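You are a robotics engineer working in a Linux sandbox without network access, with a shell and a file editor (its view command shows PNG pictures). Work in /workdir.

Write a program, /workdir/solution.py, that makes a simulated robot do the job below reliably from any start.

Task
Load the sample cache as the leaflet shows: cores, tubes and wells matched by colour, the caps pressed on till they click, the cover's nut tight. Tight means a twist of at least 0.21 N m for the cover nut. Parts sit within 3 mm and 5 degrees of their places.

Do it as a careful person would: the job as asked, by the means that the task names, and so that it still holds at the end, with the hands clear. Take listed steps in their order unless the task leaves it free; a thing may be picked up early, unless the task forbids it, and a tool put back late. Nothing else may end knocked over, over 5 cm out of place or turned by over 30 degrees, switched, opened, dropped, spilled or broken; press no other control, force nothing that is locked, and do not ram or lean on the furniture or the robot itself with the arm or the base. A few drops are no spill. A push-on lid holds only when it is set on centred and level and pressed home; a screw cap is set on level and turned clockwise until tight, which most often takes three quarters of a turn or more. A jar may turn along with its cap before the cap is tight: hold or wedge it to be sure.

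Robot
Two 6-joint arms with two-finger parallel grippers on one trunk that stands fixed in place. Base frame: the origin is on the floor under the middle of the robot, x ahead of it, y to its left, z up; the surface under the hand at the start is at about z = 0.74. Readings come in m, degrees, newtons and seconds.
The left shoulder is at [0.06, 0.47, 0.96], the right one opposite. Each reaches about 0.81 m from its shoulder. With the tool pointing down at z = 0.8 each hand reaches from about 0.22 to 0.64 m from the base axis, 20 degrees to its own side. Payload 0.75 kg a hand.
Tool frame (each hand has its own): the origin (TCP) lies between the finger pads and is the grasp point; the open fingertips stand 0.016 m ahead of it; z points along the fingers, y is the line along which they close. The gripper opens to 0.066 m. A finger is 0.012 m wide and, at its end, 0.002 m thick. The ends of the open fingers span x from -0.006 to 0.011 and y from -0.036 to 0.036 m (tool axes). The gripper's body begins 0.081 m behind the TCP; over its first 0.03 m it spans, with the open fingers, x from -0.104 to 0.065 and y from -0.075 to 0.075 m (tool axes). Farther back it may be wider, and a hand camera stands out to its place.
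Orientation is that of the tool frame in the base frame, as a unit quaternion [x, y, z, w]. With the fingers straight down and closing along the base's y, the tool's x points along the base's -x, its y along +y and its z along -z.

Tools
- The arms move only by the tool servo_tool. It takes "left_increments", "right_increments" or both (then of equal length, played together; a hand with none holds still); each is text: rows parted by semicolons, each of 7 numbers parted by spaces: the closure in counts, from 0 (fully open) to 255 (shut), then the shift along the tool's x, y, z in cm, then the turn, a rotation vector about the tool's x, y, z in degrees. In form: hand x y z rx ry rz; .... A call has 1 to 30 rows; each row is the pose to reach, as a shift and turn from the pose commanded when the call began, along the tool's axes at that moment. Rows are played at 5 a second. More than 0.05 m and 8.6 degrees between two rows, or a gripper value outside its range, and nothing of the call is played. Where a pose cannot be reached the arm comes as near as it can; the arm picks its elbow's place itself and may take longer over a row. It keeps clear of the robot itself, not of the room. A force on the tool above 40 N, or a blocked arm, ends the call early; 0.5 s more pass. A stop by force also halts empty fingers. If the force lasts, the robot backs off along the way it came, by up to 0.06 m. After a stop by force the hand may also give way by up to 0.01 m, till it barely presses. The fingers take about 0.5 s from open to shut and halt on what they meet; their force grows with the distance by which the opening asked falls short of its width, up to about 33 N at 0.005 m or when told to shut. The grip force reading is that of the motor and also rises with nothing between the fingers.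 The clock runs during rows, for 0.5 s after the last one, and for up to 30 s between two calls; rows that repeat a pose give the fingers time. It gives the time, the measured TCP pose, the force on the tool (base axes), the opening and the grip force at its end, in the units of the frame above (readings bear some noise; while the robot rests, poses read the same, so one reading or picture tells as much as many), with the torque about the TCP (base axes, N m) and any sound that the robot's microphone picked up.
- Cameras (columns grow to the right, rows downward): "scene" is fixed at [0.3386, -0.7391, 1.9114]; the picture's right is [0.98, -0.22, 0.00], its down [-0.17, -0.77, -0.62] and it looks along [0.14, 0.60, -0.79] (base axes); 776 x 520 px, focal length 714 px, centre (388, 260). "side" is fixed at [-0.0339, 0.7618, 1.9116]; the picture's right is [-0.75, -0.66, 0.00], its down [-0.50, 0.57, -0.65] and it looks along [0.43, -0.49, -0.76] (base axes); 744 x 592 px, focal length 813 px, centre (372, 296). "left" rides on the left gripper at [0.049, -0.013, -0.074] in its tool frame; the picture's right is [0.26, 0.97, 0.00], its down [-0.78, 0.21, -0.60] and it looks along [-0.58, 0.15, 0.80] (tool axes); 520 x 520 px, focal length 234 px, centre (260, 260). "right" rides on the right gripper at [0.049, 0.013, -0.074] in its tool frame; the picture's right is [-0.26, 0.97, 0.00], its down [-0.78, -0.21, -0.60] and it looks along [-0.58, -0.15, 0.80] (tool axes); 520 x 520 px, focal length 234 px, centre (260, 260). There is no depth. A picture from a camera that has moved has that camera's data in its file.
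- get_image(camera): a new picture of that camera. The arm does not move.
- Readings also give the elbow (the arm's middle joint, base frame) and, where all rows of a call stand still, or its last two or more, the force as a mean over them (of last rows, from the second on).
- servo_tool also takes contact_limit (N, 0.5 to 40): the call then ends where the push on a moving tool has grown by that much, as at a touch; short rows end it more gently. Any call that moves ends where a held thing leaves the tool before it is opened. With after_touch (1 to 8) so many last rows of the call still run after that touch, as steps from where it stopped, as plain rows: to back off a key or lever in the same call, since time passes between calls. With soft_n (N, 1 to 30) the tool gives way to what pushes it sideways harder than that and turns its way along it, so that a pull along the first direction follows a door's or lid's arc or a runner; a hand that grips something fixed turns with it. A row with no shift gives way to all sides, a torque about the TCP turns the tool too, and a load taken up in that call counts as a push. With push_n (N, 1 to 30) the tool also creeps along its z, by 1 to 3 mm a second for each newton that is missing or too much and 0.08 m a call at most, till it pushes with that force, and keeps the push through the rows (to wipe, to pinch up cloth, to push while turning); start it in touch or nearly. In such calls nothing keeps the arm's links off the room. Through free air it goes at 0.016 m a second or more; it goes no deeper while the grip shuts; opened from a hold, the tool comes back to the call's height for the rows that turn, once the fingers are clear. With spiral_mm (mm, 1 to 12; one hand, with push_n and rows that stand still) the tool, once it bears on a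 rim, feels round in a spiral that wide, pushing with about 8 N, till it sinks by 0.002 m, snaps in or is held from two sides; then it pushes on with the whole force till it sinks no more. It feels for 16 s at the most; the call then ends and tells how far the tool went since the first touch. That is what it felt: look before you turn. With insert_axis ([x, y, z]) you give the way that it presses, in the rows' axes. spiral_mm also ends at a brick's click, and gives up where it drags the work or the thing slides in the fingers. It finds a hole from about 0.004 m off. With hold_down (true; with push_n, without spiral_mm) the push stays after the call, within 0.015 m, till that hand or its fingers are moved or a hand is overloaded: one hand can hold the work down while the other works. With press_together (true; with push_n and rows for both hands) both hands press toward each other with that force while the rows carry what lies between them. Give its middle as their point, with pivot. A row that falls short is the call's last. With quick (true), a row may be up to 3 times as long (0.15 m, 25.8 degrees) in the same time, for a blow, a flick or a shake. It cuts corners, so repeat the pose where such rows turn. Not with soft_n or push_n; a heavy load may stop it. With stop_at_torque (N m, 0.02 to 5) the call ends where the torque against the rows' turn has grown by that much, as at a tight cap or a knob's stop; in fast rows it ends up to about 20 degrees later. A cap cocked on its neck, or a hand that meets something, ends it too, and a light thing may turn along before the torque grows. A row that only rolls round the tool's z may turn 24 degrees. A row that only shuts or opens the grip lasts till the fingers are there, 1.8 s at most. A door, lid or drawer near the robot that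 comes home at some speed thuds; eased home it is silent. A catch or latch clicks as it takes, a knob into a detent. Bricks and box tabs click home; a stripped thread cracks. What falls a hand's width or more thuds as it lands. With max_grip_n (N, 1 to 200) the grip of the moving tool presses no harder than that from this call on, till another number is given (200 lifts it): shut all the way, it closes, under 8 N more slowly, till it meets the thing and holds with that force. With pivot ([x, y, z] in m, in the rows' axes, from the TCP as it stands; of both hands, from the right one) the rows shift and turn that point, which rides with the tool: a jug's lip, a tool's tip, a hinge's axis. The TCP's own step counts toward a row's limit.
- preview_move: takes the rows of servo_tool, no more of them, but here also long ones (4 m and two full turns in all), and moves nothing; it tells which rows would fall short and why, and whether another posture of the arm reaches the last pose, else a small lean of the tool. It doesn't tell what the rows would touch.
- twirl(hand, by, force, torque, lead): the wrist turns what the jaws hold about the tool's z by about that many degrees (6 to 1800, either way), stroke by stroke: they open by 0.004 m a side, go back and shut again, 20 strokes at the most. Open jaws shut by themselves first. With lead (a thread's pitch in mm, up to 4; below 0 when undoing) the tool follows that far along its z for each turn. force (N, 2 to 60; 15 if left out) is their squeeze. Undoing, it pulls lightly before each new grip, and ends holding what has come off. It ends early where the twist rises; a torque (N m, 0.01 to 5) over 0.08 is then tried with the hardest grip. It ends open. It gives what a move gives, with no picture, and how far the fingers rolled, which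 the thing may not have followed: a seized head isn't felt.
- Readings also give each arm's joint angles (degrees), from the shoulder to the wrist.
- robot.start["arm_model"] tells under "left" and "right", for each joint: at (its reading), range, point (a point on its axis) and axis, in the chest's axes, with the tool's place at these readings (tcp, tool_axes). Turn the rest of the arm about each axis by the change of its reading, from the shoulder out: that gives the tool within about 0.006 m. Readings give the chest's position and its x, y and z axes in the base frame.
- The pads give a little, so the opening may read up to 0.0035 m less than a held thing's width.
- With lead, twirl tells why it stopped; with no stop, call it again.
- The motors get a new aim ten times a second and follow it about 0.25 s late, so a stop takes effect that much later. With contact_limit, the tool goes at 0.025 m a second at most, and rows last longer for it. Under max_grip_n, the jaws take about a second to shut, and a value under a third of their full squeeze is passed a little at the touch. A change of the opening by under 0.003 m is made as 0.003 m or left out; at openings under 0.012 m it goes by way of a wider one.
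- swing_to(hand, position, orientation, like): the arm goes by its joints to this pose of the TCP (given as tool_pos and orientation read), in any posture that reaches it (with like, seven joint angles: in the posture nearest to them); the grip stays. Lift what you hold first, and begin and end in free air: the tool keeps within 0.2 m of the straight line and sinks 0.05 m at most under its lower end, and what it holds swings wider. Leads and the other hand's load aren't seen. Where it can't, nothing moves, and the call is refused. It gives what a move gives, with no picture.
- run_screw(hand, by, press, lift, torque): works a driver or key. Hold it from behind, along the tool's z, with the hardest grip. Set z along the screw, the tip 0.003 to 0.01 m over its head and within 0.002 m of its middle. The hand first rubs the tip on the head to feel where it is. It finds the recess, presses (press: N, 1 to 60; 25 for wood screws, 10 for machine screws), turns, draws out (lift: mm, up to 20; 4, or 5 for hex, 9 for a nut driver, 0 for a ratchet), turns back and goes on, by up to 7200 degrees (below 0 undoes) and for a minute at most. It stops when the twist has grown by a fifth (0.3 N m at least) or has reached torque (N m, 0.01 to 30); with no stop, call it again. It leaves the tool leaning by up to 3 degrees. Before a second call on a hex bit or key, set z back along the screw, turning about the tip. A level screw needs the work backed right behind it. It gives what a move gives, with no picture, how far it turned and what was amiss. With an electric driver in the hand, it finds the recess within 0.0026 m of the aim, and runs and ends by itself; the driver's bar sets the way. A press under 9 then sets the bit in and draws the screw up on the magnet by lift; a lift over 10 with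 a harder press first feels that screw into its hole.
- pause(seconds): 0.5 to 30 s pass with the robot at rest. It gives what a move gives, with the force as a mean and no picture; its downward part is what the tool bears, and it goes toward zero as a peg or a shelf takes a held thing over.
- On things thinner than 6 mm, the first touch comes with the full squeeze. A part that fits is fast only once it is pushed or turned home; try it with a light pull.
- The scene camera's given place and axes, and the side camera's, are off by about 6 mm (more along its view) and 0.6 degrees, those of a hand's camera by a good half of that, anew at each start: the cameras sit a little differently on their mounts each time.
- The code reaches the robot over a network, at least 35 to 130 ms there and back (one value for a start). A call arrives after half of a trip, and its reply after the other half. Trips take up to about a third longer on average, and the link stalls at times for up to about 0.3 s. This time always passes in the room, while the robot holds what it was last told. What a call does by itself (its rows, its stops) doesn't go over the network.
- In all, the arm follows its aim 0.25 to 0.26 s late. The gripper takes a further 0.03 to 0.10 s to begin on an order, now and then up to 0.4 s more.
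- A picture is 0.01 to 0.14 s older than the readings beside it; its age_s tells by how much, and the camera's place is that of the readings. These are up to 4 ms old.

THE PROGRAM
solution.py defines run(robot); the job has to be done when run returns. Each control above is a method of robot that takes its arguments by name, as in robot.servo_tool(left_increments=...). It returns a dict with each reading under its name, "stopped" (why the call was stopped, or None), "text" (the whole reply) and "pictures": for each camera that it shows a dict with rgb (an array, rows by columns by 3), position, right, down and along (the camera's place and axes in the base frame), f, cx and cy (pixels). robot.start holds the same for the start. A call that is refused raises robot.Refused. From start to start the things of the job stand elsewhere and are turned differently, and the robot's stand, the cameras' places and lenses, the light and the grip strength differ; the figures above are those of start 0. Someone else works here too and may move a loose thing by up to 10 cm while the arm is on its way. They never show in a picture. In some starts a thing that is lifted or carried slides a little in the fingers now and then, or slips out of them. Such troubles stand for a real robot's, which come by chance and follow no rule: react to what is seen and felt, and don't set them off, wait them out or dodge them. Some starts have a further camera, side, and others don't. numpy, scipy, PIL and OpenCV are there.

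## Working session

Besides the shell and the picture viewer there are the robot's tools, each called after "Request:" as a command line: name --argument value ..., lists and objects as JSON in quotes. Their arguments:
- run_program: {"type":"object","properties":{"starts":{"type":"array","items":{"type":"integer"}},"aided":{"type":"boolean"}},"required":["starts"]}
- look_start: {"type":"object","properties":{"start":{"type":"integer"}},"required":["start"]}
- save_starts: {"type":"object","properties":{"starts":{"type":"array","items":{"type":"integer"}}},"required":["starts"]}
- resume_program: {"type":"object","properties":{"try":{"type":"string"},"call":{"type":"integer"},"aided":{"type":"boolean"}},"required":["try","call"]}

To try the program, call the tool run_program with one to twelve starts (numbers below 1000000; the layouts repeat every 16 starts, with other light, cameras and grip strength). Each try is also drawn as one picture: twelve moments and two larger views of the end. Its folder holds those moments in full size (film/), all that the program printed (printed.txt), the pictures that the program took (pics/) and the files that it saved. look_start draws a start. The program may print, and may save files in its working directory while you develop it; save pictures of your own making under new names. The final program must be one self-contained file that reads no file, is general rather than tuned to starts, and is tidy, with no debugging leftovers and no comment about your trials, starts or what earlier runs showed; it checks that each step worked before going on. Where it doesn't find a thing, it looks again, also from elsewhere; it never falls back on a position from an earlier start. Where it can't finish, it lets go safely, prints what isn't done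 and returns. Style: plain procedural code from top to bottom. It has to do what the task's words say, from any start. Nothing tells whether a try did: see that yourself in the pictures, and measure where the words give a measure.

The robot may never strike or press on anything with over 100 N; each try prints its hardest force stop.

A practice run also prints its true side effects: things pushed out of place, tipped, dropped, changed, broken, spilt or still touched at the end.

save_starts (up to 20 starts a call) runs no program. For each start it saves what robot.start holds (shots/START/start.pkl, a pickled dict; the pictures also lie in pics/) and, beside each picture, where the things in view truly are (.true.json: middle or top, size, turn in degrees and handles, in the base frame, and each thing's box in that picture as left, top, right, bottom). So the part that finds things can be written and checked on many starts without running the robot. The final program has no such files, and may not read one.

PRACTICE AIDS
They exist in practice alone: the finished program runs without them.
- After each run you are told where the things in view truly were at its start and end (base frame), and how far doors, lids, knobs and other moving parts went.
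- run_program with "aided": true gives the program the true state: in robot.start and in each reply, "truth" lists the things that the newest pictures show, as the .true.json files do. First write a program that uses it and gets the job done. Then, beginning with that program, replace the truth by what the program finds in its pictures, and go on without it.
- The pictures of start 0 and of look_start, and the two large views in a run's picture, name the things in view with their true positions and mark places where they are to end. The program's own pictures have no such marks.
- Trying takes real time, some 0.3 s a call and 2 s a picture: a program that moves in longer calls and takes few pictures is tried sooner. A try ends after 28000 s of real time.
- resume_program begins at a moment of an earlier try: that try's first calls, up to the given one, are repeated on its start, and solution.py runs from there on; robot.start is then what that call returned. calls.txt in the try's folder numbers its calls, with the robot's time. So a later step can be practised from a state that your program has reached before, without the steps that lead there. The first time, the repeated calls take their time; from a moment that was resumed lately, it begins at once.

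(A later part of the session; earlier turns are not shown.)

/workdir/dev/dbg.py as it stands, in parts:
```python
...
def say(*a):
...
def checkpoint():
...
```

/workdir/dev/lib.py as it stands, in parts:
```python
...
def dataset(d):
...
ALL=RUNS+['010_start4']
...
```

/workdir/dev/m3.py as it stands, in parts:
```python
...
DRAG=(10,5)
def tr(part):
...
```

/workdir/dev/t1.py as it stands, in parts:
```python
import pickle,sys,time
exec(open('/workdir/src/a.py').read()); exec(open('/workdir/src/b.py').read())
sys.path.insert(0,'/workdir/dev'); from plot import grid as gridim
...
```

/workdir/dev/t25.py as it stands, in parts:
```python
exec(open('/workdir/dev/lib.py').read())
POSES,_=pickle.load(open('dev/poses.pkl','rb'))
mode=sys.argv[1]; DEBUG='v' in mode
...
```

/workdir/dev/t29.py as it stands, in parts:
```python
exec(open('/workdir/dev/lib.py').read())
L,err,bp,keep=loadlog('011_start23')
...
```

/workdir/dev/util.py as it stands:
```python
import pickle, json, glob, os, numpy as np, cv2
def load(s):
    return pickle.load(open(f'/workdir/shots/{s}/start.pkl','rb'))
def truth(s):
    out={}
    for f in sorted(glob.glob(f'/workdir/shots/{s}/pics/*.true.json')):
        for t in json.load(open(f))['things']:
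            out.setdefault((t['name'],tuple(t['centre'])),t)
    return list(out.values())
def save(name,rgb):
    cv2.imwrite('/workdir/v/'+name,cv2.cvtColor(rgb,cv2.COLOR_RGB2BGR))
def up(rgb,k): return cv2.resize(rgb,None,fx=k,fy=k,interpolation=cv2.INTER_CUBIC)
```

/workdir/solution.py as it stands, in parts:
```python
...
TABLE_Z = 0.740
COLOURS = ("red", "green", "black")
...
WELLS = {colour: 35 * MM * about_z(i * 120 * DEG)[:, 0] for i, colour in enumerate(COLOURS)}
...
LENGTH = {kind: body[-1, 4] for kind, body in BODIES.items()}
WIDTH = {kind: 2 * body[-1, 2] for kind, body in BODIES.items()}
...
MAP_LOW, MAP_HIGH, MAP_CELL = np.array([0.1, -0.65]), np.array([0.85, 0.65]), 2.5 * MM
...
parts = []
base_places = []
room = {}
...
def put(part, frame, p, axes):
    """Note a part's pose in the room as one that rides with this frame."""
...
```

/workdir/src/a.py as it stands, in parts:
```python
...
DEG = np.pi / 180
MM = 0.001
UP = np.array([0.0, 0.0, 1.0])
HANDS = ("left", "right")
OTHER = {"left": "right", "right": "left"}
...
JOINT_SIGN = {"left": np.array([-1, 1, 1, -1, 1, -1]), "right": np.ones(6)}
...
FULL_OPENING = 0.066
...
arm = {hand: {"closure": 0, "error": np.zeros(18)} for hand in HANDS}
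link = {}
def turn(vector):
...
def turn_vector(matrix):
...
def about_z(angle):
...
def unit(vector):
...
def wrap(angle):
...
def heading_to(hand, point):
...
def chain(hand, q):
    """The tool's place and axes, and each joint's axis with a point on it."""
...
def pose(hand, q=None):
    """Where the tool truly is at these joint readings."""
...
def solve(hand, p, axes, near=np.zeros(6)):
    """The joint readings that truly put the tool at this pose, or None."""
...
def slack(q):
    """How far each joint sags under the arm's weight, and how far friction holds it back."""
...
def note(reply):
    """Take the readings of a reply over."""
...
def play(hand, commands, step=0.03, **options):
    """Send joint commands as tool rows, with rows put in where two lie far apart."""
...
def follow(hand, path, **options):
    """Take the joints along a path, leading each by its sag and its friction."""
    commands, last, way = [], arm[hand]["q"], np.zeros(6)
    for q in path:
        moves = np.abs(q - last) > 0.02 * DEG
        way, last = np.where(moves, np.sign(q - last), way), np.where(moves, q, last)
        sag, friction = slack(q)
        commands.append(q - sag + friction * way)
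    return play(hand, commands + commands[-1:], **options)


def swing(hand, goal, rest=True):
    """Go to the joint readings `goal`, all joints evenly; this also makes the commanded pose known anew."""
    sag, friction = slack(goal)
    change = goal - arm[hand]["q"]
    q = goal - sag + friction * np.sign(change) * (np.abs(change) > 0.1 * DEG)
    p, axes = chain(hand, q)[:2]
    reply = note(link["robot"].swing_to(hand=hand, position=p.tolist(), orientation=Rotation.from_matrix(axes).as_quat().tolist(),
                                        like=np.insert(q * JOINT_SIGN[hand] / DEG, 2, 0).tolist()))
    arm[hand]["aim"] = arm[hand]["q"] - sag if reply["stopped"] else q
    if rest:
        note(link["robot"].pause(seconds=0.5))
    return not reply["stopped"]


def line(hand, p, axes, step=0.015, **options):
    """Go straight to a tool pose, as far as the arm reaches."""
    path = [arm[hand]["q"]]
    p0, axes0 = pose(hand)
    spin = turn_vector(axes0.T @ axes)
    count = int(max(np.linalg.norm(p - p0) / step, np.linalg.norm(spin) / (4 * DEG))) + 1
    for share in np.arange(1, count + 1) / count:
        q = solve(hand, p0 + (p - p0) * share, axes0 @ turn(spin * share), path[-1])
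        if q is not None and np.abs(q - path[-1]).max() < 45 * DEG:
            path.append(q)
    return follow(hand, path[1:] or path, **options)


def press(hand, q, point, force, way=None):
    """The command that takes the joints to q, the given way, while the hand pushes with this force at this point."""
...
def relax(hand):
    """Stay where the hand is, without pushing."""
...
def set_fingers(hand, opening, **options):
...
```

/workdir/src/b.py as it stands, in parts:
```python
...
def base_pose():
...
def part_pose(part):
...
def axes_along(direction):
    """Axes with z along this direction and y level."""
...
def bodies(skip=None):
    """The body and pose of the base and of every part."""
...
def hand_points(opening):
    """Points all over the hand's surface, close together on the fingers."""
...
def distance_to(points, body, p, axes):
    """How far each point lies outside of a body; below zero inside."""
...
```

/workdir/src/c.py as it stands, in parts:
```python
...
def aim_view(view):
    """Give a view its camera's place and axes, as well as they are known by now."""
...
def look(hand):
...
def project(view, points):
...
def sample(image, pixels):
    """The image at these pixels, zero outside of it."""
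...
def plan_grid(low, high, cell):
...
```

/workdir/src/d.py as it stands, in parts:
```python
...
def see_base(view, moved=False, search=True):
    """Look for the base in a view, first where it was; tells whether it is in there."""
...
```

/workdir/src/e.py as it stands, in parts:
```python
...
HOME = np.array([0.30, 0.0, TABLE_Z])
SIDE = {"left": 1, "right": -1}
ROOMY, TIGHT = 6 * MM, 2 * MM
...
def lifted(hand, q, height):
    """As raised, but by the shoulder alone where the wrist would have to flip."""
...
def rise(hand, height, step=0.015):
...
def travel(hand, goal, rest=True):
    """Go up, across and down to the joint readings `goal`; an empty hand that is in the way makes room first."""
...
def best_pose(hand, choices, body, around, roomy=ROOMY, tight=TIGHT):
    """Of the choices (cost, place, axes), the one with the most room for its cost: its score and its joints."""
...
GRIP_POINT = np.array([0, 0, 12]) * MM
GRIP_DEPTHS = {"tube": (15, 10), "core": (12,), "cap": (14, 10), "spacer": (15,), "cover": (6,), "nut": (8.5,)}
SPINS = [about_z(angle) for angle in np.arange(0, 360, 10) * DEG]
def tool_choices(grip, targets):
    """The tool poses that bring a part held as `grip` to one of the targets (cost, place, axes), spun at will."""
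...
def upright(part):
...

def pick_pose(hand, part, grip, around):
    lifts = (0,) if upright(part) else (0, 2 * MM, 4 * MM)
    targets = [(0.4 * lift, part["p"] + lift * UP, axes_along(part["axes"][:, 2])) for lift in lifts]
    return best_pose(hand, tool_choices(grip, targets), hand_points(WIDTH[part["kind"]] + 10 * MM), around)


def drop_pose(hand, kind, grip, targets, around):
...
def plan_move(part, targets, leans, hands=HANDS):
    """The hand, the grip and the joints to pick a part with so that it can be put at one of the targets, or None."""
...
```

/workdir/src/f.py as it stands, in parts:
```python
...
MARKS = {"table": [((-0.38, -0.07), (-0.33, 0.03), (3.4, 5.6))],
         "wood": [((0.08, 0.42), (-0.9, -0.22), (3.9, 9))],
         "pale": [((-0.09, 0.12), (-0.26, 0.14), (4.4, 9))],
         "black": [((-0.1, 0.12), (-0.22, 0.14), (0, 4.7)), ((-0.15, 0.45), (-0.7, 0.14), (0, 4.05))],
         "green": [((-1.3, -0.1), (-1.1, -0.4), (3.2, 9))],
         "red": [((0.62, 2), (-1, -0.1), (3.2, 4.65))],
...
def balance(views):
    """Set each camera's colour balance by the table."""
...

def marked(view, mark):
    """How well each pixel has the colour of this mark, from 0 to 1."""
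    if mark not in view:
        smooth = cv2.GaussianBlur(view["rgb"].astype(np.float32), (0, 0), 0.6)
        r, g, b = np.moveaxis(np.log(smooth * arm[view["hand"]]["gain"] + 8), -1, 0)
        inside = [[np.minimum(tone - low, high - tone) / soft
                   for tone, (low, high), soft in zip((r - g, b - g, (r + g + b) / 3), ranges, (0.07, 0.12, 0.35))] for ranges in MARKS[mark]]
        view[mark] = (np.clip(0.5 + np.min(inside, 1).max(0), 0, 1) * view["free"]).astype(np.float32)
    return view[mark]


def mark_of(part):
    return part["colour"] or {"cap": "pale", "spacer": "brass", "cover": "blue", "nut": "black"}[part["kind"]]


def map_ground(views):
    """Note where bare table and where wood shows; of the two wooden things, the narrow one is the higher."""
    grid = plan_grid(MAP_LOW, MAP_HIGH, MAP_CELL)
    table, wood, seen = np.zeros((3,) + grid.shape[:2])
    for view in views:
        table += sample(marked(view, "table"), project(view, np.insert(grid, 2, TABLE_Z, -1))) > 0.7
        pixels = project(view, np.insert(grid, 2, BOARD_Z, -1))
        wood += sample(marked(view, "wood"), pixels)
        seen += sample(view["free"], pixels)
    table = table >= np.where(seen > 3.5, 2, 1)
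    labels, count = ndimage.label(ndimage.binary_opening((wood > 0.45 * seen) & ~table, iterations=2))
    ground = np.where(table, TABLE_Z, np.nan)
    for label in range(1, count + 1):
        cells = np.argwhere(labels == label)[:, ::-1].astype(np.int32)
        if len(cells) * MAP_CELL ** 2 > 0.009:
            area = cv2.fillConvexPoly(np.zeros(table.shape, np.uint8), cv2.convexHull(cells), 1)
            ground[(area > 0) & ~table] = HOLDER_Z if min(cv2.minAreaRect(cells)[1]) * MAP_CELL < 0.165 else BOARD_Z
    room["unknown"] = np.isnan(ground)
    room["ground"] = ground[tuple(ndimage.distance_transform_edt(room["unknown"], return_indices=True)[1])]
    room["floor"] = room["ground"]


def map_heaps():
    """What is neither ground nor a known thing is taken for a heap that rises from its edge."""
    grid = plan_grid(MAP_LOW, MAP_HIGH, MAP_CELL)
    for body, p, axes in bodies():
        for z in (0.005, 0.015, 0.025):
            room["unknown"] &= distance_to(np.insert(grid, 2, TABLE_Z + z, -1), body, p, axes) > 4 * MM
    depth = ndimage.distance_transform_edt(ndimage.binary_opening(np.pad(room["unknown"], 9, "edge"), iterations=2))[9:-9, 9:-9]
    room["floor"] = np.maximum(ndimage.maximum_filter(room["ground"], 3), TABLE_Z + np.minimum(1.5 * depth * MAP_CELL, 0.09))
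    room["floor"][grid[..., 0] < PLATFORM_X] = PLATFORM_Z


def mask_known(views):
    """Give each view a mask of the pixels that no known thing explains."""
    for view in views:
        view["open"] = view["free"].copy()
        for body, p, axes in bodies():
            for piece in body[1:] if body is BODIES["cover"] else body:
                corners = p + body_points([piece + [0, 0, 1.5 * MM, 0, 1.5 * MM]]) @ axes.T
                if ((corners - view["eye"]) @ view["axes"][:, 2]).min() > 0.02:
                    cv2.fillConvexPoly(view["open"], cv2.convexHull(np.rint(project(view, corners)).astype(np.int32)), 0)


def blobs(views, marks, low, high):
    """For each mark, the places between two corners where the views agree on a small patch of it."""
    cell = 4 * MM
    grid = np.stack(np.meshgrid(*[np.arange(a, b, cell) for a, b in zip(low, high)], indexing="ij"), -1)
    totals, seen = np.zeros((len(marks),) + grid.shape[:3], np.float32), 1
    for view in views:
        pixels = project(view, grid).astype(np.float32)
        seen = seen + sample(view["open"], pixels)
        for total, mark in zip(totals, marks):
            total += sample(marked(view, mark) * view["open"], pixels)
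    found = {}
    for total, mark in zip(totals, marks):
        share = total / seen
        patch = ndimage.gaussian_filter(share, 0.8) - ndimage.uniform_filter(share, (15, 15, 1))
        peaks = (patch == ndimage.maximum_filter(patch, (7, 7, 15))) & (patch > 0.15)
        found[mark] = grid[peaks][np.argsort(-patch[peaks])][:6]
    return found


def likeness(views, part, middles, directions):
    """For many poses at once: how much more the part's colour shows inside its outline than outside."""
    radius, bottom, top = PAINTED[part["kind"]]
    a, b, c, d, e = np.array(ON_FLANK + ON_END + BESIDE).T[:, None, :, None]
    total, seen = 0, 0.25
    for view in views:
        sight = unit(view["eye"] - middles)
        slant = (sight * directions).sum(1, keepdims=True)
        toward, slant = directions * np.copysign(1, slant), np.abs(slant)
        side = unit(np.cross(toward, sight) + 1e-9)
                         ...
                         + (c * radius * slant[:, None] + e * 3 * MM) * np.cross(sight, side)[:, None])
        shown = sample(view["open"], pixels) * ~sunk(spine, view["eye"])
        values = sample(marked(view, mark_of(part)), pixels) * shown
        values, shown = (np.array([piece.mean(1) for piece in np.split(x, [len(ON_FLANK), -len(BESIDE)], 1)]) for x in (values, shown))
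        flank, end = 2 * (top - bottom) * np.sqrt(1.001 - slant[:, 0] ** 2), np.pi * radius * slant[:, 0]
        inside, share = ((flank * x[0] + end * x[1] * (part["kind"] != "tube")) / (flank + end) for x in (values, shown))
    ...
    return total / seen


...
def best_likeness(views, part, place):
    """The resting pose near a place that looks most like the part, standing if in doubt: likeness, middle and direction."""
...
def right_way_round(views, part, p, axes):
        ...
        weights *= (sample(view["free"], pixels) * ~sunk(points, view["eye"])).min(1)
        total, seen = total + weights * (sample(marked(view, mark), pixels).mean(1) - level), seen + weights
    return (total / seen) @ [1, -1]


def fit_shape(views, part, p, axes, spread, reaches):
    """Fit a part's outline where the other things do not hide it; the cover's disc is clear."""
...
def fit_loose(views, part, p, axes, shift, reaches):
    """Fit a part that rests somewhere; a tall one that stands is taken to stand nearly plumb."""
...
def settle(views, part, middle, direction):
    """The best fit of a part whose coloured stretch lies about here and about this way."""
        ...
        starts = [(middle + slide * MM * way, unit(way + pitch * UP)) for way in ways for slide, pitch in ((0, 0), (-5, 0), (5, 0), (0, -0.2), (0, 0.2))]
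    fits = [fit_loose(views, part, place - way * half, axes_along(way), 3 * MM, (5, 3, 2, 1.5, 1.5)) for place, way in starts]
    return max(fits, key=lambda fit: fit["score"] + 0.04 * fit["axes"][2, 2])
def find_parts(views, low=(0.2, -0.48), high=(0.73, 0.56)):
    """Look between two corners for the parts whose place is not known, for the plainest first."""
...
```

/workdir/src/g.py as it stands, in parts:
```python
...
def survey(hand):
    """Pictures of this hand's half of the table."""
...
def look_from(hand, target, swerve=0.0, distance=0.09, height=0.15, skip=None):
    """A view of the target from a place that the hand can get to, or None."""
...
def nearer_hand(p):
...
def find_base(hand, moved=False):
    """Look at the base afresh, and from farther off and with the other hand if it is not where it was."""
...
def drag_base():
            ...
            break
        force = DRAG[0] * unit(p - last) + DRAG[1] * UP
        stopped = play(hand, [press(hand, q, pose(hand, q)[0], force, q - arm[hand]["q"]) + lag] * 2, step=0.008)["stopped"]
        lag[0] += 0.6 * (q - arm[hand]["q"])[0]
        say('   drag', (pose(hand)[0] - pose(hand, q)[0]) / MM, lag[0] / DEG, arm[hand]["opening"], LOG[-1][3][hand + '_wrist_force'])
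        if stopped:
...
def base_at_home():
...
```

```bash
cd /workdir; export OMP_NUM_THREADS=1 OPENBLAS_NUM_THREADS=1; python3 - <<'EOF'
s=open('/workdir/src/a.py').read()
s=s.replace('''    """Take the joints along a path, leading each by its sag and its friction."""''','''    """Take the joints along a path, leading each by its sag and, while it moves, by its friction."""''')
s=s.replace('''    return play(hand, commands + commands[-1:], **options)''','''    return play(hand, commands + [commands[-1], q - sag], **options)''')
a=s.index('def swing'); b=s.index('def line')
s=s[:a]+'''def swing(hand, goal, rest=True):
    """Go to the joint readings `goal`, all joints evenly; this also makes the commanded pose known anew."""
    sag, friction = slack(goal)
    change = goal - arm[hand]["q"]
    q = goal - sag + friction * np.sign(change) * (np.abs(change) > 0.1 * DEG)
    p, axes = chain(hand, q)[:2]
    try:
        reply = note(link["robot"].swing_to(hand=hand, position=p.tolist(), orientation=Rotation.from_matrix(axes).as_quat().tolist(),
                                            like=np.insert(q * JOINT_SIGN[hand] / DEG, 2, 0).tolist()))
    except link["robot"].Refused:
        return not follow(hand, [goal])["stopped"]
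    arm[hand]["aim"] = arm[hand]["q"] - sag if reply["stopped"] else q
    if rest and not reply["stopped"]:
        play(hand, [q, goal - sag])
    return not reply["stopped"]


'''+s[b:]
open('/workdir/src/a.py','w').write(s)

s=open('/workdir/src/f.py').read()
a=s.index('def marked'); b=s.index('def mark_of')
s=s[:a]+'''def marked(view, mark, pixels):
    """How well these pixels have the colour of this mark, from 0 to 1."""
    if mark not in view:
        smooth = cv2.GaussianBlur(view["rgb"].astype(np.float32), (0, 0), 0.6)
        r, g, b = np.moveaxis(np.log(smooth * arm[view["hand"]]["gain"] + 8), -1, 0)
        inside = [[np.minimum(tone - low, high - tone) / soft
                   for tone, (low, high), soft in zip((r - g, b - g, (r + g + b) / 3), ranges, (0.07, 0.12, 0.35))] for ranges in MARKS[mark]]
        view[mark] = (np.clip(0.5 + np.min(inside, 1).max(0), 0, 1) * view["free"] * 255).astype(np.uint8)
    return sample(view[mark], pixels) / 255


'''+s[b:]
s=s.replace('''sample(marked(view, "table"), project(view, np.insert(grid, 2, TABLE_Z, -1)))''','''marked(view, "table", project(view, np.insert(grid, 2, TABLE_Z, -1)))''')
s=s.replace('''sample(marked(view, "wood"), pixels)''','''marked(view, "wood", pixels)''')
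s=s.replace('''        seen = seen + sample(view["open"], pixels)
        for total, mark in zip(totals, marks):
            total += sample(marked(view, mark) * view["open"], pixels)''','''        shown = sample(view["open"], pixels)
        seen = seen + shown
        for total, mark in zip(totals, marks):
            total += marked(view, mark, pixels) * shown''')
s=s.replace('''sample(marked(view, mark_of(part)), pixels) * shown''','''marked(view, mark_of(part), pixels) * shown''')
s=s.replace('''sample(marked(view, mark), pixels).mean(1)''','''marked(view, mark, pixels).mean(1)''')
s=s.replace('''def mask_known(views):''','''def mask_known(views, skip=None):''').replace('''        for body, p, axes in bodies():
            for piece in''','''        for body, p, axes in bodies(skip):
            for piece in''')
s=s.replace('''3 * MM, (5, 3, 2, 1.5, 1.5)) for place''','''3 * MM, (6, 4, 2.5, 1.5, 1.5)) for place''')
s+='''

def middle_of(part):
    p, axes = part_pose(part)
    return p + axes[:, 2] * LENGTH[part["kind"]] / 2


def refit_loose(views, part):
    """Measure a loose part anew in close views; tells whether it is still about where it was."""
    mask_known(views, part)
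    score, middle, direction = best_likeness(views, part, middle_of(part))
    fit = fit_loose(views, part, part["p"], part["axes"], 4 * MM, (9, 6, 4, 2.5, 1.5, 1.5))
    other = settle(views, part, middle, direction)
    say('  refit', round(score, 2), [(round(float(f["support"]), 2), round(float(f["score"]), 2), (f["p"] - part["p"]) / MM, f["axes"][:, 2]) for f in (fit, other)])
    fit = other if other["score"] > fit["score"] + 0.06 else fit
    if fit["score"] + min(score, 0.4) < 0.8:
        return False
    put(part, "room", fit["p"], fit["axes"])
    return True


def refit_held(views, part):
    """Measure how a part sits between the fingers; it may have slid or swung in their plane."""
    tip, tool = pose(part["frame"])
    grip, (p, axes) = tip + tool @ GRIP_POINT, part_pose(part)
    stubby = part["kind"] in ("cap", "nut")
    tilt = tool * np.array([1, 1 if stubby else 4, 1]) * DEG
    spread = np.block([[tool * np.array([2.5, 0.8, 2.5]) * MM, np.cross(tilt.T, p - grip).T], [0 * tilt, tilt]])
    fits = []
    for angle in (0, -6, 6, -12, 12, -20, 20, -30, 30):
        swung = turn(tool[:, 1] * angle * DEG)
        for slide in (0, -5, -10) if abs(angle) in (0, 12) else (0,):
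            fit = fit_shape(views, part, grip + swung @ (p - grip + slide * MM * axes[:, 2]), swung @ axes, spread, (8, 5, 3, 2, 1.5, 1.5))
            fits.append(dict(fit, score=fit["score"] - 0.08 * (angle != 0) - 0.05 * (slide != 0)))
    fit = max(fits, key=lambda fit: fit["score"])
    say('  held', [f is fit for f in fits].index(True), round(float(fit["support"]), 2), fit["count"], round(float(fit["score"]), 2), round(float(fits[0]["score"]), 2), (fit["p"] - p) @ tool / MM, turn_vector(fit["axes"] @ axes.T) @ tool / DEG)
    if fit["support"] > 0.45:
        put(part, part["frame"], fit["p"], fit["axes"])
    return fit["support"] > 0.45
'''
open('/workdir/src/f.py','w').write(s)

s=open('/workdir/src/g.py').read()
s=s.replace("DRAG[0] * unit(p - last) + DRAG[1] * UP","10 * unit(p - last) + 5 * UP")
s='\n'.join(l for l in s.split('\n') if "say('   drag'" not in l)
open('/workdir/src/g.py','w').write(s)
s=open('/workdir/src/e.py').read()
s=s.replace('"cover": (6,)','"cover": (5,)')
open('/workdir/src/e.py','w').write(s)
EOF
cat > src/h.py <<'EOF'


# ---------------------------------------------------------------- taking stock


def take_stock(views):
    """Map the table and find all loose parts in these views."""
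    for part in parts:
        if part["frame"] == "room":
            part["frame"] = None
    balance([aim_view(view) for view in views])
    map_ground(views)
    find_parts(views)
    map_heaps()
    say('stock', [(p['kind'], p['colour'], p['frame'] and (round(p['dbg'][3], 2) if p['frame'] == 'room' else p['frame'])) for p in parts])


def look_round():
    """Survey the table, and look more closely all over it if something is missing; gives the views."""
    views = survey("right") + survey("left")
    take_stock(views)
    if not base_places or any(part["frame"] is None for part in parts):
        for y in (-0.38, -0.2, -0.04, 0.04, 0.2, 0.38):
            for x in (0.3, 0.47, 0.64):
                p = np.array([x, y, TABLE_Z])
                view = look_from(nearer_hand(p), p, 0.5 * np.sign(y), 0.07, 0.22)
                if view:
                    see_base(view)
                    views.append(view)
        take_stock(views)
    return views


# ---------------------------------------------------------------- where parts go

# For each kind, in mm over the table: its foot when seated, the mouth that it passes, and how far over the seat it may be let go.
SEATS = {"tube": (8, 32.5, (0, 5, 10, 15)), "core": (30, 78.4, (10, 14, 18, 24)), "cap": (67.3, 78.4, (0,)),
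         "spacer": (32, 125, (5, 15, 25, 35)), "cover": (93.3, 125, (0,)), "nut": (118.5, 125, (0,))}


def seat_of(part):
    p, axes = base_pose()
    return p + axes @ WELLS.get(part.get("well"), np.zeros(3)) + SEATS[part["kind"]][0] * MM * UP


def seat_targets(part):
    drops = SEATS[part["kind"]][2]
    return [(0.1 * (drop - drops[0]) * MM, seat_of(part) + drop * MM * UP, np.eye(3)) for drop in drops]


def free_spots(part):
    """For each hand, a place on bare table near it with much room round it."""
    grid = np.insert(plan_grid((0.27, -0.34), (0.44, 0.34), 0.01), 2, TABLE_Z, -1)
    cells = np.rint((grid[..., :2] - MAP_LOW) / MAP_CELL).astype(int)
    gap = (ndimage.distance_transform_edt(room["floor"] < TABLE_Z + 4 * MM) * MAP_CELL)[cells[..., 0], cells[..., 1]]
    for solid in bodies(part):
        gap = np.minimum(gap, distance_to(grid + 0.01 * UP, *solid))
    scores = [np.minimum(gap, 0.1) - 0.2 * np.linalg.norm(grid[..., :2] - [0.36, 0.19 * SIDE[hand]], axis=-1) for hand in HANDS]
    return [grid.reshape(-1, 3)[score.argmax()] for score in scores]


def stand_targets(part):
    return [(0, spot, np.eye(3)) for spot in free_spots(part)]


def lay_targets(part):
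    """Poses on its side, best with the foot pointing away from the nearer shoulder."""
    targets = []
    for spot in free_spots(part):
        for swerve in np.arange(-90, 91, 30) * DEG:
            direction = -about_z(heading_to(nearer_hand(spot), spot) + swerve)[:, 0]
            foot = spot + WIDTH[part["kind"]] / 2 * UP - direction * LENGTH[part["kind"]] / 2
            targets.append((0.8 * MM * abs(swerve), foot, axes_along(direction)))
    return targets


def steepest(part):
    """How far the hand may lean when it seats this part."""
    return 30 if part["kind"] == "cap" else 55


def plan_for(part):
    """A way to pick a part: to its seat if that can be, else to stand it near by, else to lay it down the better way round."""
    plan = plan_move(part, seat_targets(part), range(-steepest(part), steepest(part) + 1, 5))
    plan = plan or plan_move(part, stand_targets(part), range(-55, 56, 5))
    return plan or plan_move(part, lay_targets(part), [lean * sign for lean in range(40, 141, 10) for sign in (1, -1)])


def goal_for(part):
    """For a held part: whether it can go to its seat, and the joints that bring it there or else onto the table."""
    hand, around = part["frame"], (bodies(part), None)
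    if -part["axes"][2, 2] > np.cos((steepest(part) + 4) * DEG):
        q = drop_pose(hand, part["kind"], part, seat_targets(part), around)[1]
        if q is not None:
            return True, q
    q = drop_pose(hand, part["kind"], part, stand_targets(part), around)[1]
    return False, drop_pose(hand, part["kind"], part, lay_targets(part), around)[1] if q is None else q


# ---------------------------------------------------------------- picking and placing


def holds(part):
    """Tells whether the fingers are still on the part; if not, its place is no longer known."""
    hand = part["frame"]
    if -7.5 * MM * (1 if part["kind"] == "nut" else 0.6) < arm[hand]["opening"] - WIDTH[part["kind"]] < 3 * MM:
        return True
    say('  LOST', arm[hand]["opening"])
    part["frame"] = None
    set_fingers(hand, WIDTH[part["kind"]] + 14 * MM)
    rise(hand, 0.05)
    set_fingers(hand, FULL_OPENING)
    return False


def foot_at(part, q):
    p, axes = pose(part["frame"], q)
    return p + axes @ part["p"]


def close_in(hand, p, axes, step):
    """Go straight to a pose, and make up for what the soft joints fall short of it."""
    for _ in range(3):
        reply = line(hand, p, axes, step)
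        say('    off', (pose(hand)[0] - p) / MM)
        if reply["stopped"] or np.linalg.norm((pose(hand)[0] - p) * [1, 1, 0.5]) < 0.9 * MM:
            break
    return not reply["stopped"]


def pick_up(part):
    kind, plan = part["kind"], plan_for(part)
    if plan is None:
        say('  NO PLAN')
        part["frame"] = None
        return
    hand = plan["hand"]
    say('  plan', hand, plan['q'] / DEG, 'lean', round(np.arccos(-plan['grip']['axes'][2, 2]) / DEG), 'score', round(plan['score'] / MM, 1))
    set_fingers(hand, FULL_OPENING)
    views = [look_from(hand, middle_of(part), 0.6 * SIDE[hand], 0.08, 0.12, part)]
    if not travel(hand, lifted(hand, plan["q"], 0.045)):
        return
    if not refit_loose([view for view in views + [look(hand)] if view], part):
        part["frame"] = None
        return
    q = pick_pose(hand, part, plan["grip"], (bodies(part), None), near=plan["q"])[1]
    if q is None or np.linalg.norm(pose(hand, q)[0] - pose(hand, plan["q"])[0]) > 0.012:
        return
    set_fingers(hand, WIDTH[kind] + 10 * MM)
    line(hand, *pose(hand, lifted(hand, q, 0.025)))
    reached = close_in(hand, *pose(hand, q), 0.008)
    if not reached or np.linalg.norm(pose(hand)[0] - pose(hand, q)[0]) > 5 * MM:
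        rise(hand, 0.05)
        return
    set_fingers(hand, 0)
    say('  shut', arm[hand]['opening'])
    put(part, hand, part["p"], part["axes"])
    along = unit(part["axes"][:, 2] * [1, 0, 1])
    middle = (part["p"] + part["axes"][:, 2] * ((GRIP_POINT - part["p"]) @ part["axes"][:, 2])) * [1, 0, 1]
    part.update(p=middle - along * ((GRIP_POINT - part["p"]) @ part["axes"][:, 2]), axes=axes_along(along))
    if holds(part):
        rise(hand, 0.03, 0.008)
        holds(part)


def bring_to(part, foot, direction):
    """The tool pose nearest to the present one that has the part's foot here and its axis this way."""
    now = part_pose(part)[1][:, 2]
    normal = np.cross(now, direction)
    axes = turn(unit(normal + 1e-12) * np.arctan2(np.linalg.norm(normal), now @ direction)) @ pose(part["frame"])[1]
    return foot - axes @ part["p"], axes


def let_go(part, frame, wider):
    hand = part["frame"]
    place = part_pose(part)
    set_fingers(hand, WIDTH[part["kind"]] + wider)
    put(part, frame, *place)
    rise(hand, 0.04)
    set_fingers(hand, FULL_OPENING)


def put_down(part, q):
    """Set a held part on the table as these joints would."""
    hand = part["frame"]
    foot, direction = foot_at(part, q), pose(hand, q)[1] @ part["axes"][:, 2]
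    say('  put down', foot / MM, direction, q / DEG)
    if not travel(hand, lifted(hand, q, 0.03)) or not holds(part):
        return
    refit_held([look(hand)], part)
    if part_pose(part)[1][:, 2] @ direction < np.cos(8 * DEG):
        return
    line(hand, *bring_to(part, foot + 8 * MM * UP, direction), step=0.008)
    line(hand, *bring_to(part, foot - 0.5 * MM * UP, direction), step=0.003)
    if holds(part):
        let_go(part, "room", 14 * MM)


def measure_over_base(part):
    """Find the base and the held part in the same two views, one from each hand; gives whether both were found."""
    hand, looker = part["frame"], OTHER[part["frame"]]
    foot, closing = part_pose(part)[0], pose(hand)[1][:, 1]
    swerve = wrap(2 * (np.arctan2(closing[1], closing[0]) - heading_to(looker, foot))) / 2
    views = [view for view in (look_from(looker, foot, swerve, 0.18, 0.11, part), look(hand)) if view]
    found = False
    for view in views:
        found |= see_base(view, not found, not found)
    say('  base', found, len(views), (base_places[-1] - base_places[-2]) / [MM, MM, DEG])
    if not found:
        find_base(looker, True)
    return holds(part) and refit_held([aim_view(view) for view in views], part) and found


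def press_cap(part):
    """Push a cap that sits on its tube's neck down till it clicks."""
    hand = part["frame"]
    for forces in ((8, 15, 20, 24), (12, 20, 25), (15, 22, 27)):
        for force in forces:
            q = solve(hand, *bring_to(part, np.r_[seat_of(part)[:2], part_pose(part)[0][2]], UP), arm[hand]["q"])
            reply = play(hand, [press(hand, arm[hand]["q"] if q is None else q, middle_of(part), -force * UP)] * 3, step=0.003)
            say('   press', force, (part_pose(part)[0] - seat_of(part)) / MM, reply[hand + '_wrist_force'])
            if clicked(reply):
                relax(hand)
                return True
        relax(hand)
    return False


def clicked(reply):
    return "snap" in reply["text"] or "click" in reply["text"]


def is_seated(part, hand):
    """Look whether a part that was let go stands at its seat; one that sticks above it counts as loose again."""
    kind = part["kind"]
    for looker, swerve in ((OTHER[hand], None), (hand, 0.7), (hand, -0.7)):
        view = look(looker) if swerve is None else look_from(looker, seat_of(part) + LENGTH[kind] * UP, swerve, 0.14, 0.1, part)
        if view is None:
            continue
        see_base(view, search=False)
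        spread = np.r_[np.array([0.7, 0.7, 2]) * MM, [1.5 * DEG] * 3]
        fits = [fit_shape([aim_view(view)], part, seat_of(part) + lift * MM * UP, np.eye(3), spread, (4, 3, 2, 1.5)) for lift in (0, 6, 12, 18, 24, 30)]
        fit = max(fits, key=lambda fit: fit["score"] - 0.08 * (fit is not fits[0]))
        say('  seated?', round(float(fit["support"]), 2), fit["count"], (fit["p"] - seat_of(part)) / MM, [round(float(f["score"]), 2) for f in fits])
        if fit["support"] > 0.5 and fit["count"] > 20 and abs(fit["p"][2] - seat_of(part)[2]) < 3 * MM:
            put(part, "base", seat_of(part), np.eye(3))
            return True
    put(part, "room", fit["p"], fit["axes"]) if fit["support"] > 0.6 else part.update(frame=None)
    return False


def set_in(part, q):
    """Bring a held part over its seat, measure there, and lower it in."""
    hand, kind = part["frame"], part["kind"]
    mouth, end = TABLE_Z + SEATS[kind][1] * MM, foot_at(part, q)[2]
    if not travel(hand, lifted(hand, q, mouth + 0.012 - end)) or not holds(part) or not measure_over_base(part):
        return
    say('  ', tr(part))

    def at(z):
        return bring_to(part, np.r_[seat_of(part)[:2], z], UP)

    goal = solve(hand, *at(end), q)
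    if goal is None or np.linalg.norm(pose(hand, goal)[0] - pose(hand, q)[0]) > 8 * MM or np.abs(goal - q).max() > 12 * DEG:
        return
    close_in(hand, *at(mouth + 3 * MM), 0.005)
    reply = line(hand, *at(mouth - 7 * MM), step=0.004)
    say('   in', (part_pose(part)[0] - np.r_[seat_of(part)[:2], mouth - 7 * MM]) / MM, reply[hand + '_wrist_force'])
    if part_pose(part)[0][2] > mouth - 2.5 * MM:
        say('   BLOCKED')
        rise(hand, 0.015, 0.005)
        return
    if kind == "cap":
        if not (clicked(reply) or press_cap(part)):
            rise(hand, 0.025, 0.004)
            return
    elif end < mouth - 8 * MM:
        reply = line(hand, *at(end), step=0.008)
        say('   end', (part_pose(part)[0] - np.r_[seat_of(part)[:2], end]) / MM, reply[hand + '_wrist_force'])
    let_go(part, "base", 7 * MM)
    is_seated(part, hand)
    say('  ', tr(part))


def mount(part):
    """Get a part from wherever it is to its seat; tells whether it is there."""
    searches = 0
    for _ in range(16):
        say('==', part['kind'], part['colour'], part['frame'], 'call', link['robot'].n); checkpoint()
        if part["frame"] == "base":
            return True
        if part["frame"] is None:
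            searches += 1
            if searches > 3:
                return False
            look_round()
        elif part["frame"] == "room":
            if np.linalg.norm(base_pose()[0] - HOME) > 0.05:
                base_at_home()
            pick_up(part)
        elif holds(part):
            to_seat, q = goal_for(part)
            if q is None:
                return False
            set_in(part, q) if to_seat else put_down(part, q)
    return part["frame"] == "base"
EOF
python3 - <<'EOF'
s=open('/workdir/src/e.py').read()
s=s.replace('''def pick_pose(hand, part, grip, around):
    lifts = (0,) if upright(part) else (0, 2 * MM, 4 * MM)
    targets = [(0.4 * lift, part["p"] + lift * UP, axes_along(part["axes"][:, 2])) for lift in lifts]
    return best_pose(hand, tool_choices(grip, targets), hand_points(WIDTH[part["kind"]] + 10 * MM), around)''','''def pick_pose(hand, part, grip, around, near=None):
    """The best way to take a part with this grip; with `near`, of those that are turned about as at these joints."""
    lifts = (0,) if upright(part) else (0, 2 * MM, 4 * MM)
    choices = tool_choices(grip, [(0.4 * lift, part["p"] + lift * UP, axes_along(part["axes"][:, 2])) for lift in lifts])
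    if near is not None:
        choices = [choice for choice in choices if np.trace(choice[2].T @ pose(hand, near)[1]) > 1 + 2 * np.cos(16 * DEG)]
    return best_pose(hand, choices, hand_points(WIDTH[part["kind"]] + 10 * MM), around, tight=TIGHT if near is None else 0)''')
open('/workdir/src/e.py','w').write(s)
EOF
cat > dev/t30.py <<'EOF'
exec(open('/workdir/dev/lib.py').read())
POSES,_=pickle.load(open('dev/poses.pkl','rb')); rng=np.random.default_rng(1)
for d in (sys.argv[1:] or ALL):
    room.clear(); V=dataset(d)[:16]; base_places[:]=base_places[:1]; balance(V); t0=time.time(); map_ground(V)
    parts[:]=[dict(kind=t['kind'],colour=t['colour'],frame='room',p=t['p'],axes=t['axes']) for t in POSES[d]]
    for p in parts:
        if p['kind']=='cap' and abs(p['axes'][2,2])<.5 and p['axes'][0,2]-p['axes'][1,2]>0: c=middle_of(p); a=-p['axes'][:,2]; p.update(axes=axes_along(a),p=c-a*.0119)
    map_heaps(); base_places.append(np.r_[HOME[:2],rng.uniform(0,6.28)]); wells=list(COLOURS); s=d+':'
    for kind in SEATS:
        for part in sorted([p for p in parts if p['kind']==kind],key=lambda p:(not upright(p),p['p'][0])):
            if kind in('tube','core','cap'): part['well']=part['colour'] or wells.pop()
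            line_=''; hard=not upright(part); t1=time.time()
            for k in range(4):
                plan=plan_for(part)
                if plan is None: line_+=' NOPLAN'; hard=True; break
                h=plan['hand']; arm[h]['q']=plan['q']; put(part,h,part['p'],part['axes']); part.update(p=plan['grip']['p'],axes=plan['grip']['axes'])
                seat,q=goal_for(part); line_+=' %s lean%d(%d) s%.1f'%(h[0],np.degrees(np.arccos(-plan['grip']['axes'][2,2]))*np.sign(plan['grip']['axes'][0,2]*-1),np.degrees(np.arccos(-pose(h)[1][2,2])),plan['score']*1000); hard|=plan['score']<.003
                if q is None: line_+=' NOGOAL'; hard=True; break
                arm[h]['q']=q
                if seat: line_+=' seat'; break
                put(part,'room',*part_pose(part)); line_+=' stand' if upright(part) else ' lay'; hard=True
            put(part,'base',seat_of(part),np.eye(3))
            if hard: s+='\n    %s %s:%s  %.0fs'%(kind,part['colour'],line_,time.time()-t1)
    print(s,flush=True)
EOF
cat > dev/all30.sh <<'EOF'
(python3 dev/t30.py 008_start0 009_start17 008_start2 009_start19 008_start5 009_start22 009_start23 010_start4 > v/o1.txt 2>&1 &  python3 dev/t30.py 008_start8 009_start25 009_start26 009_start27 009_start28 009_start29 009_start31 > v/o2.txt 2>&1; wait); cat v/o1.txt v/o2.txt
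EOF
time bash dev/all30.sh
```

```text
008_start0:
    tube black: l lean-54(20) s2.4 seat  1s
009_start17:
    cover None: r lean20(12) s5.5 seat  0s
    nut None: r lean10(17) s5.4 seat  0s
008_start2:
    tube green: l lean110(20) s2.7 lay l lean-44(45) s1.4 seat  5s
    cap None: r lean90(1) s3.5 lay r lean-35(54) s4.8 stand r lean10(10) s5.6 seat  3s
009_start19:
    cap None: r lean90(10) s3.4 lay r lean-35(54) s4.8 stand r lean10(10) s5.5 seat  3s
008_start5:
    tube black: l lean54(19) s3.9 seat  1s
    nut None: r lean15(0) s5.5 seat  0s
009_start22:
    tube black: l lean110(18) s3.6 lay l lean-40(50) s2.5 seat  3s
    cap None: r lean-35(54) s4.4 stand r lean10(10) s5.6 seat  1s
    cap None: l lean54(38) s3.9 stand l lean10(10) s5.6 seat  1s
009_start23:
010_start4:
008_start8:
    cap None: r lean50(43) s4.0 stand r lean10(9) s5.6 seat  1s
    spacer None: l lean50(40) s3.2 seat  1s
009_start25:
    tube black: l lean50(24) s3.0 seat  1s
009_start26:
    cap None: l lean54(34) s4.0 stand l lean10(9) s5.6 seat  1s
    nut None: r lean15(3) s5.5 seat  0s
009_start27:
    tube black: l lean54(15) s2.8 seat  2s
    tube green: l lean119(31) s1.8 lay l lean-40(50) s2.8 seat  4s
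    nut None: r lean0(0) s1.9 seat  1s
009_start28:
    tube black: l lean110(19) s3.6 lay l lean-40(50) s3.4 seat  3s
    tube green: l lean110(19) s3.4 lay l lean-40(50) s3.4 seat  3s
009_start29:
    tube black: l lean54(23) s3.8 seat  1s
009_start31:
    tube black: l lean110(19) s3.6 lay l lean-35(54) s3.6 seat  3s
    cap None: r lean-35(56) s4.1 stand r lean10(10) s5.5 seat  1s
    spacer None: r lean90(0) s2.9 lay r lean-44(45) s1.7 seat  4s
    nut None: r lean20(53) s5.4 seat  0s
real	0m57.940s
user	1m42.789s
sys	0m3.924s
```

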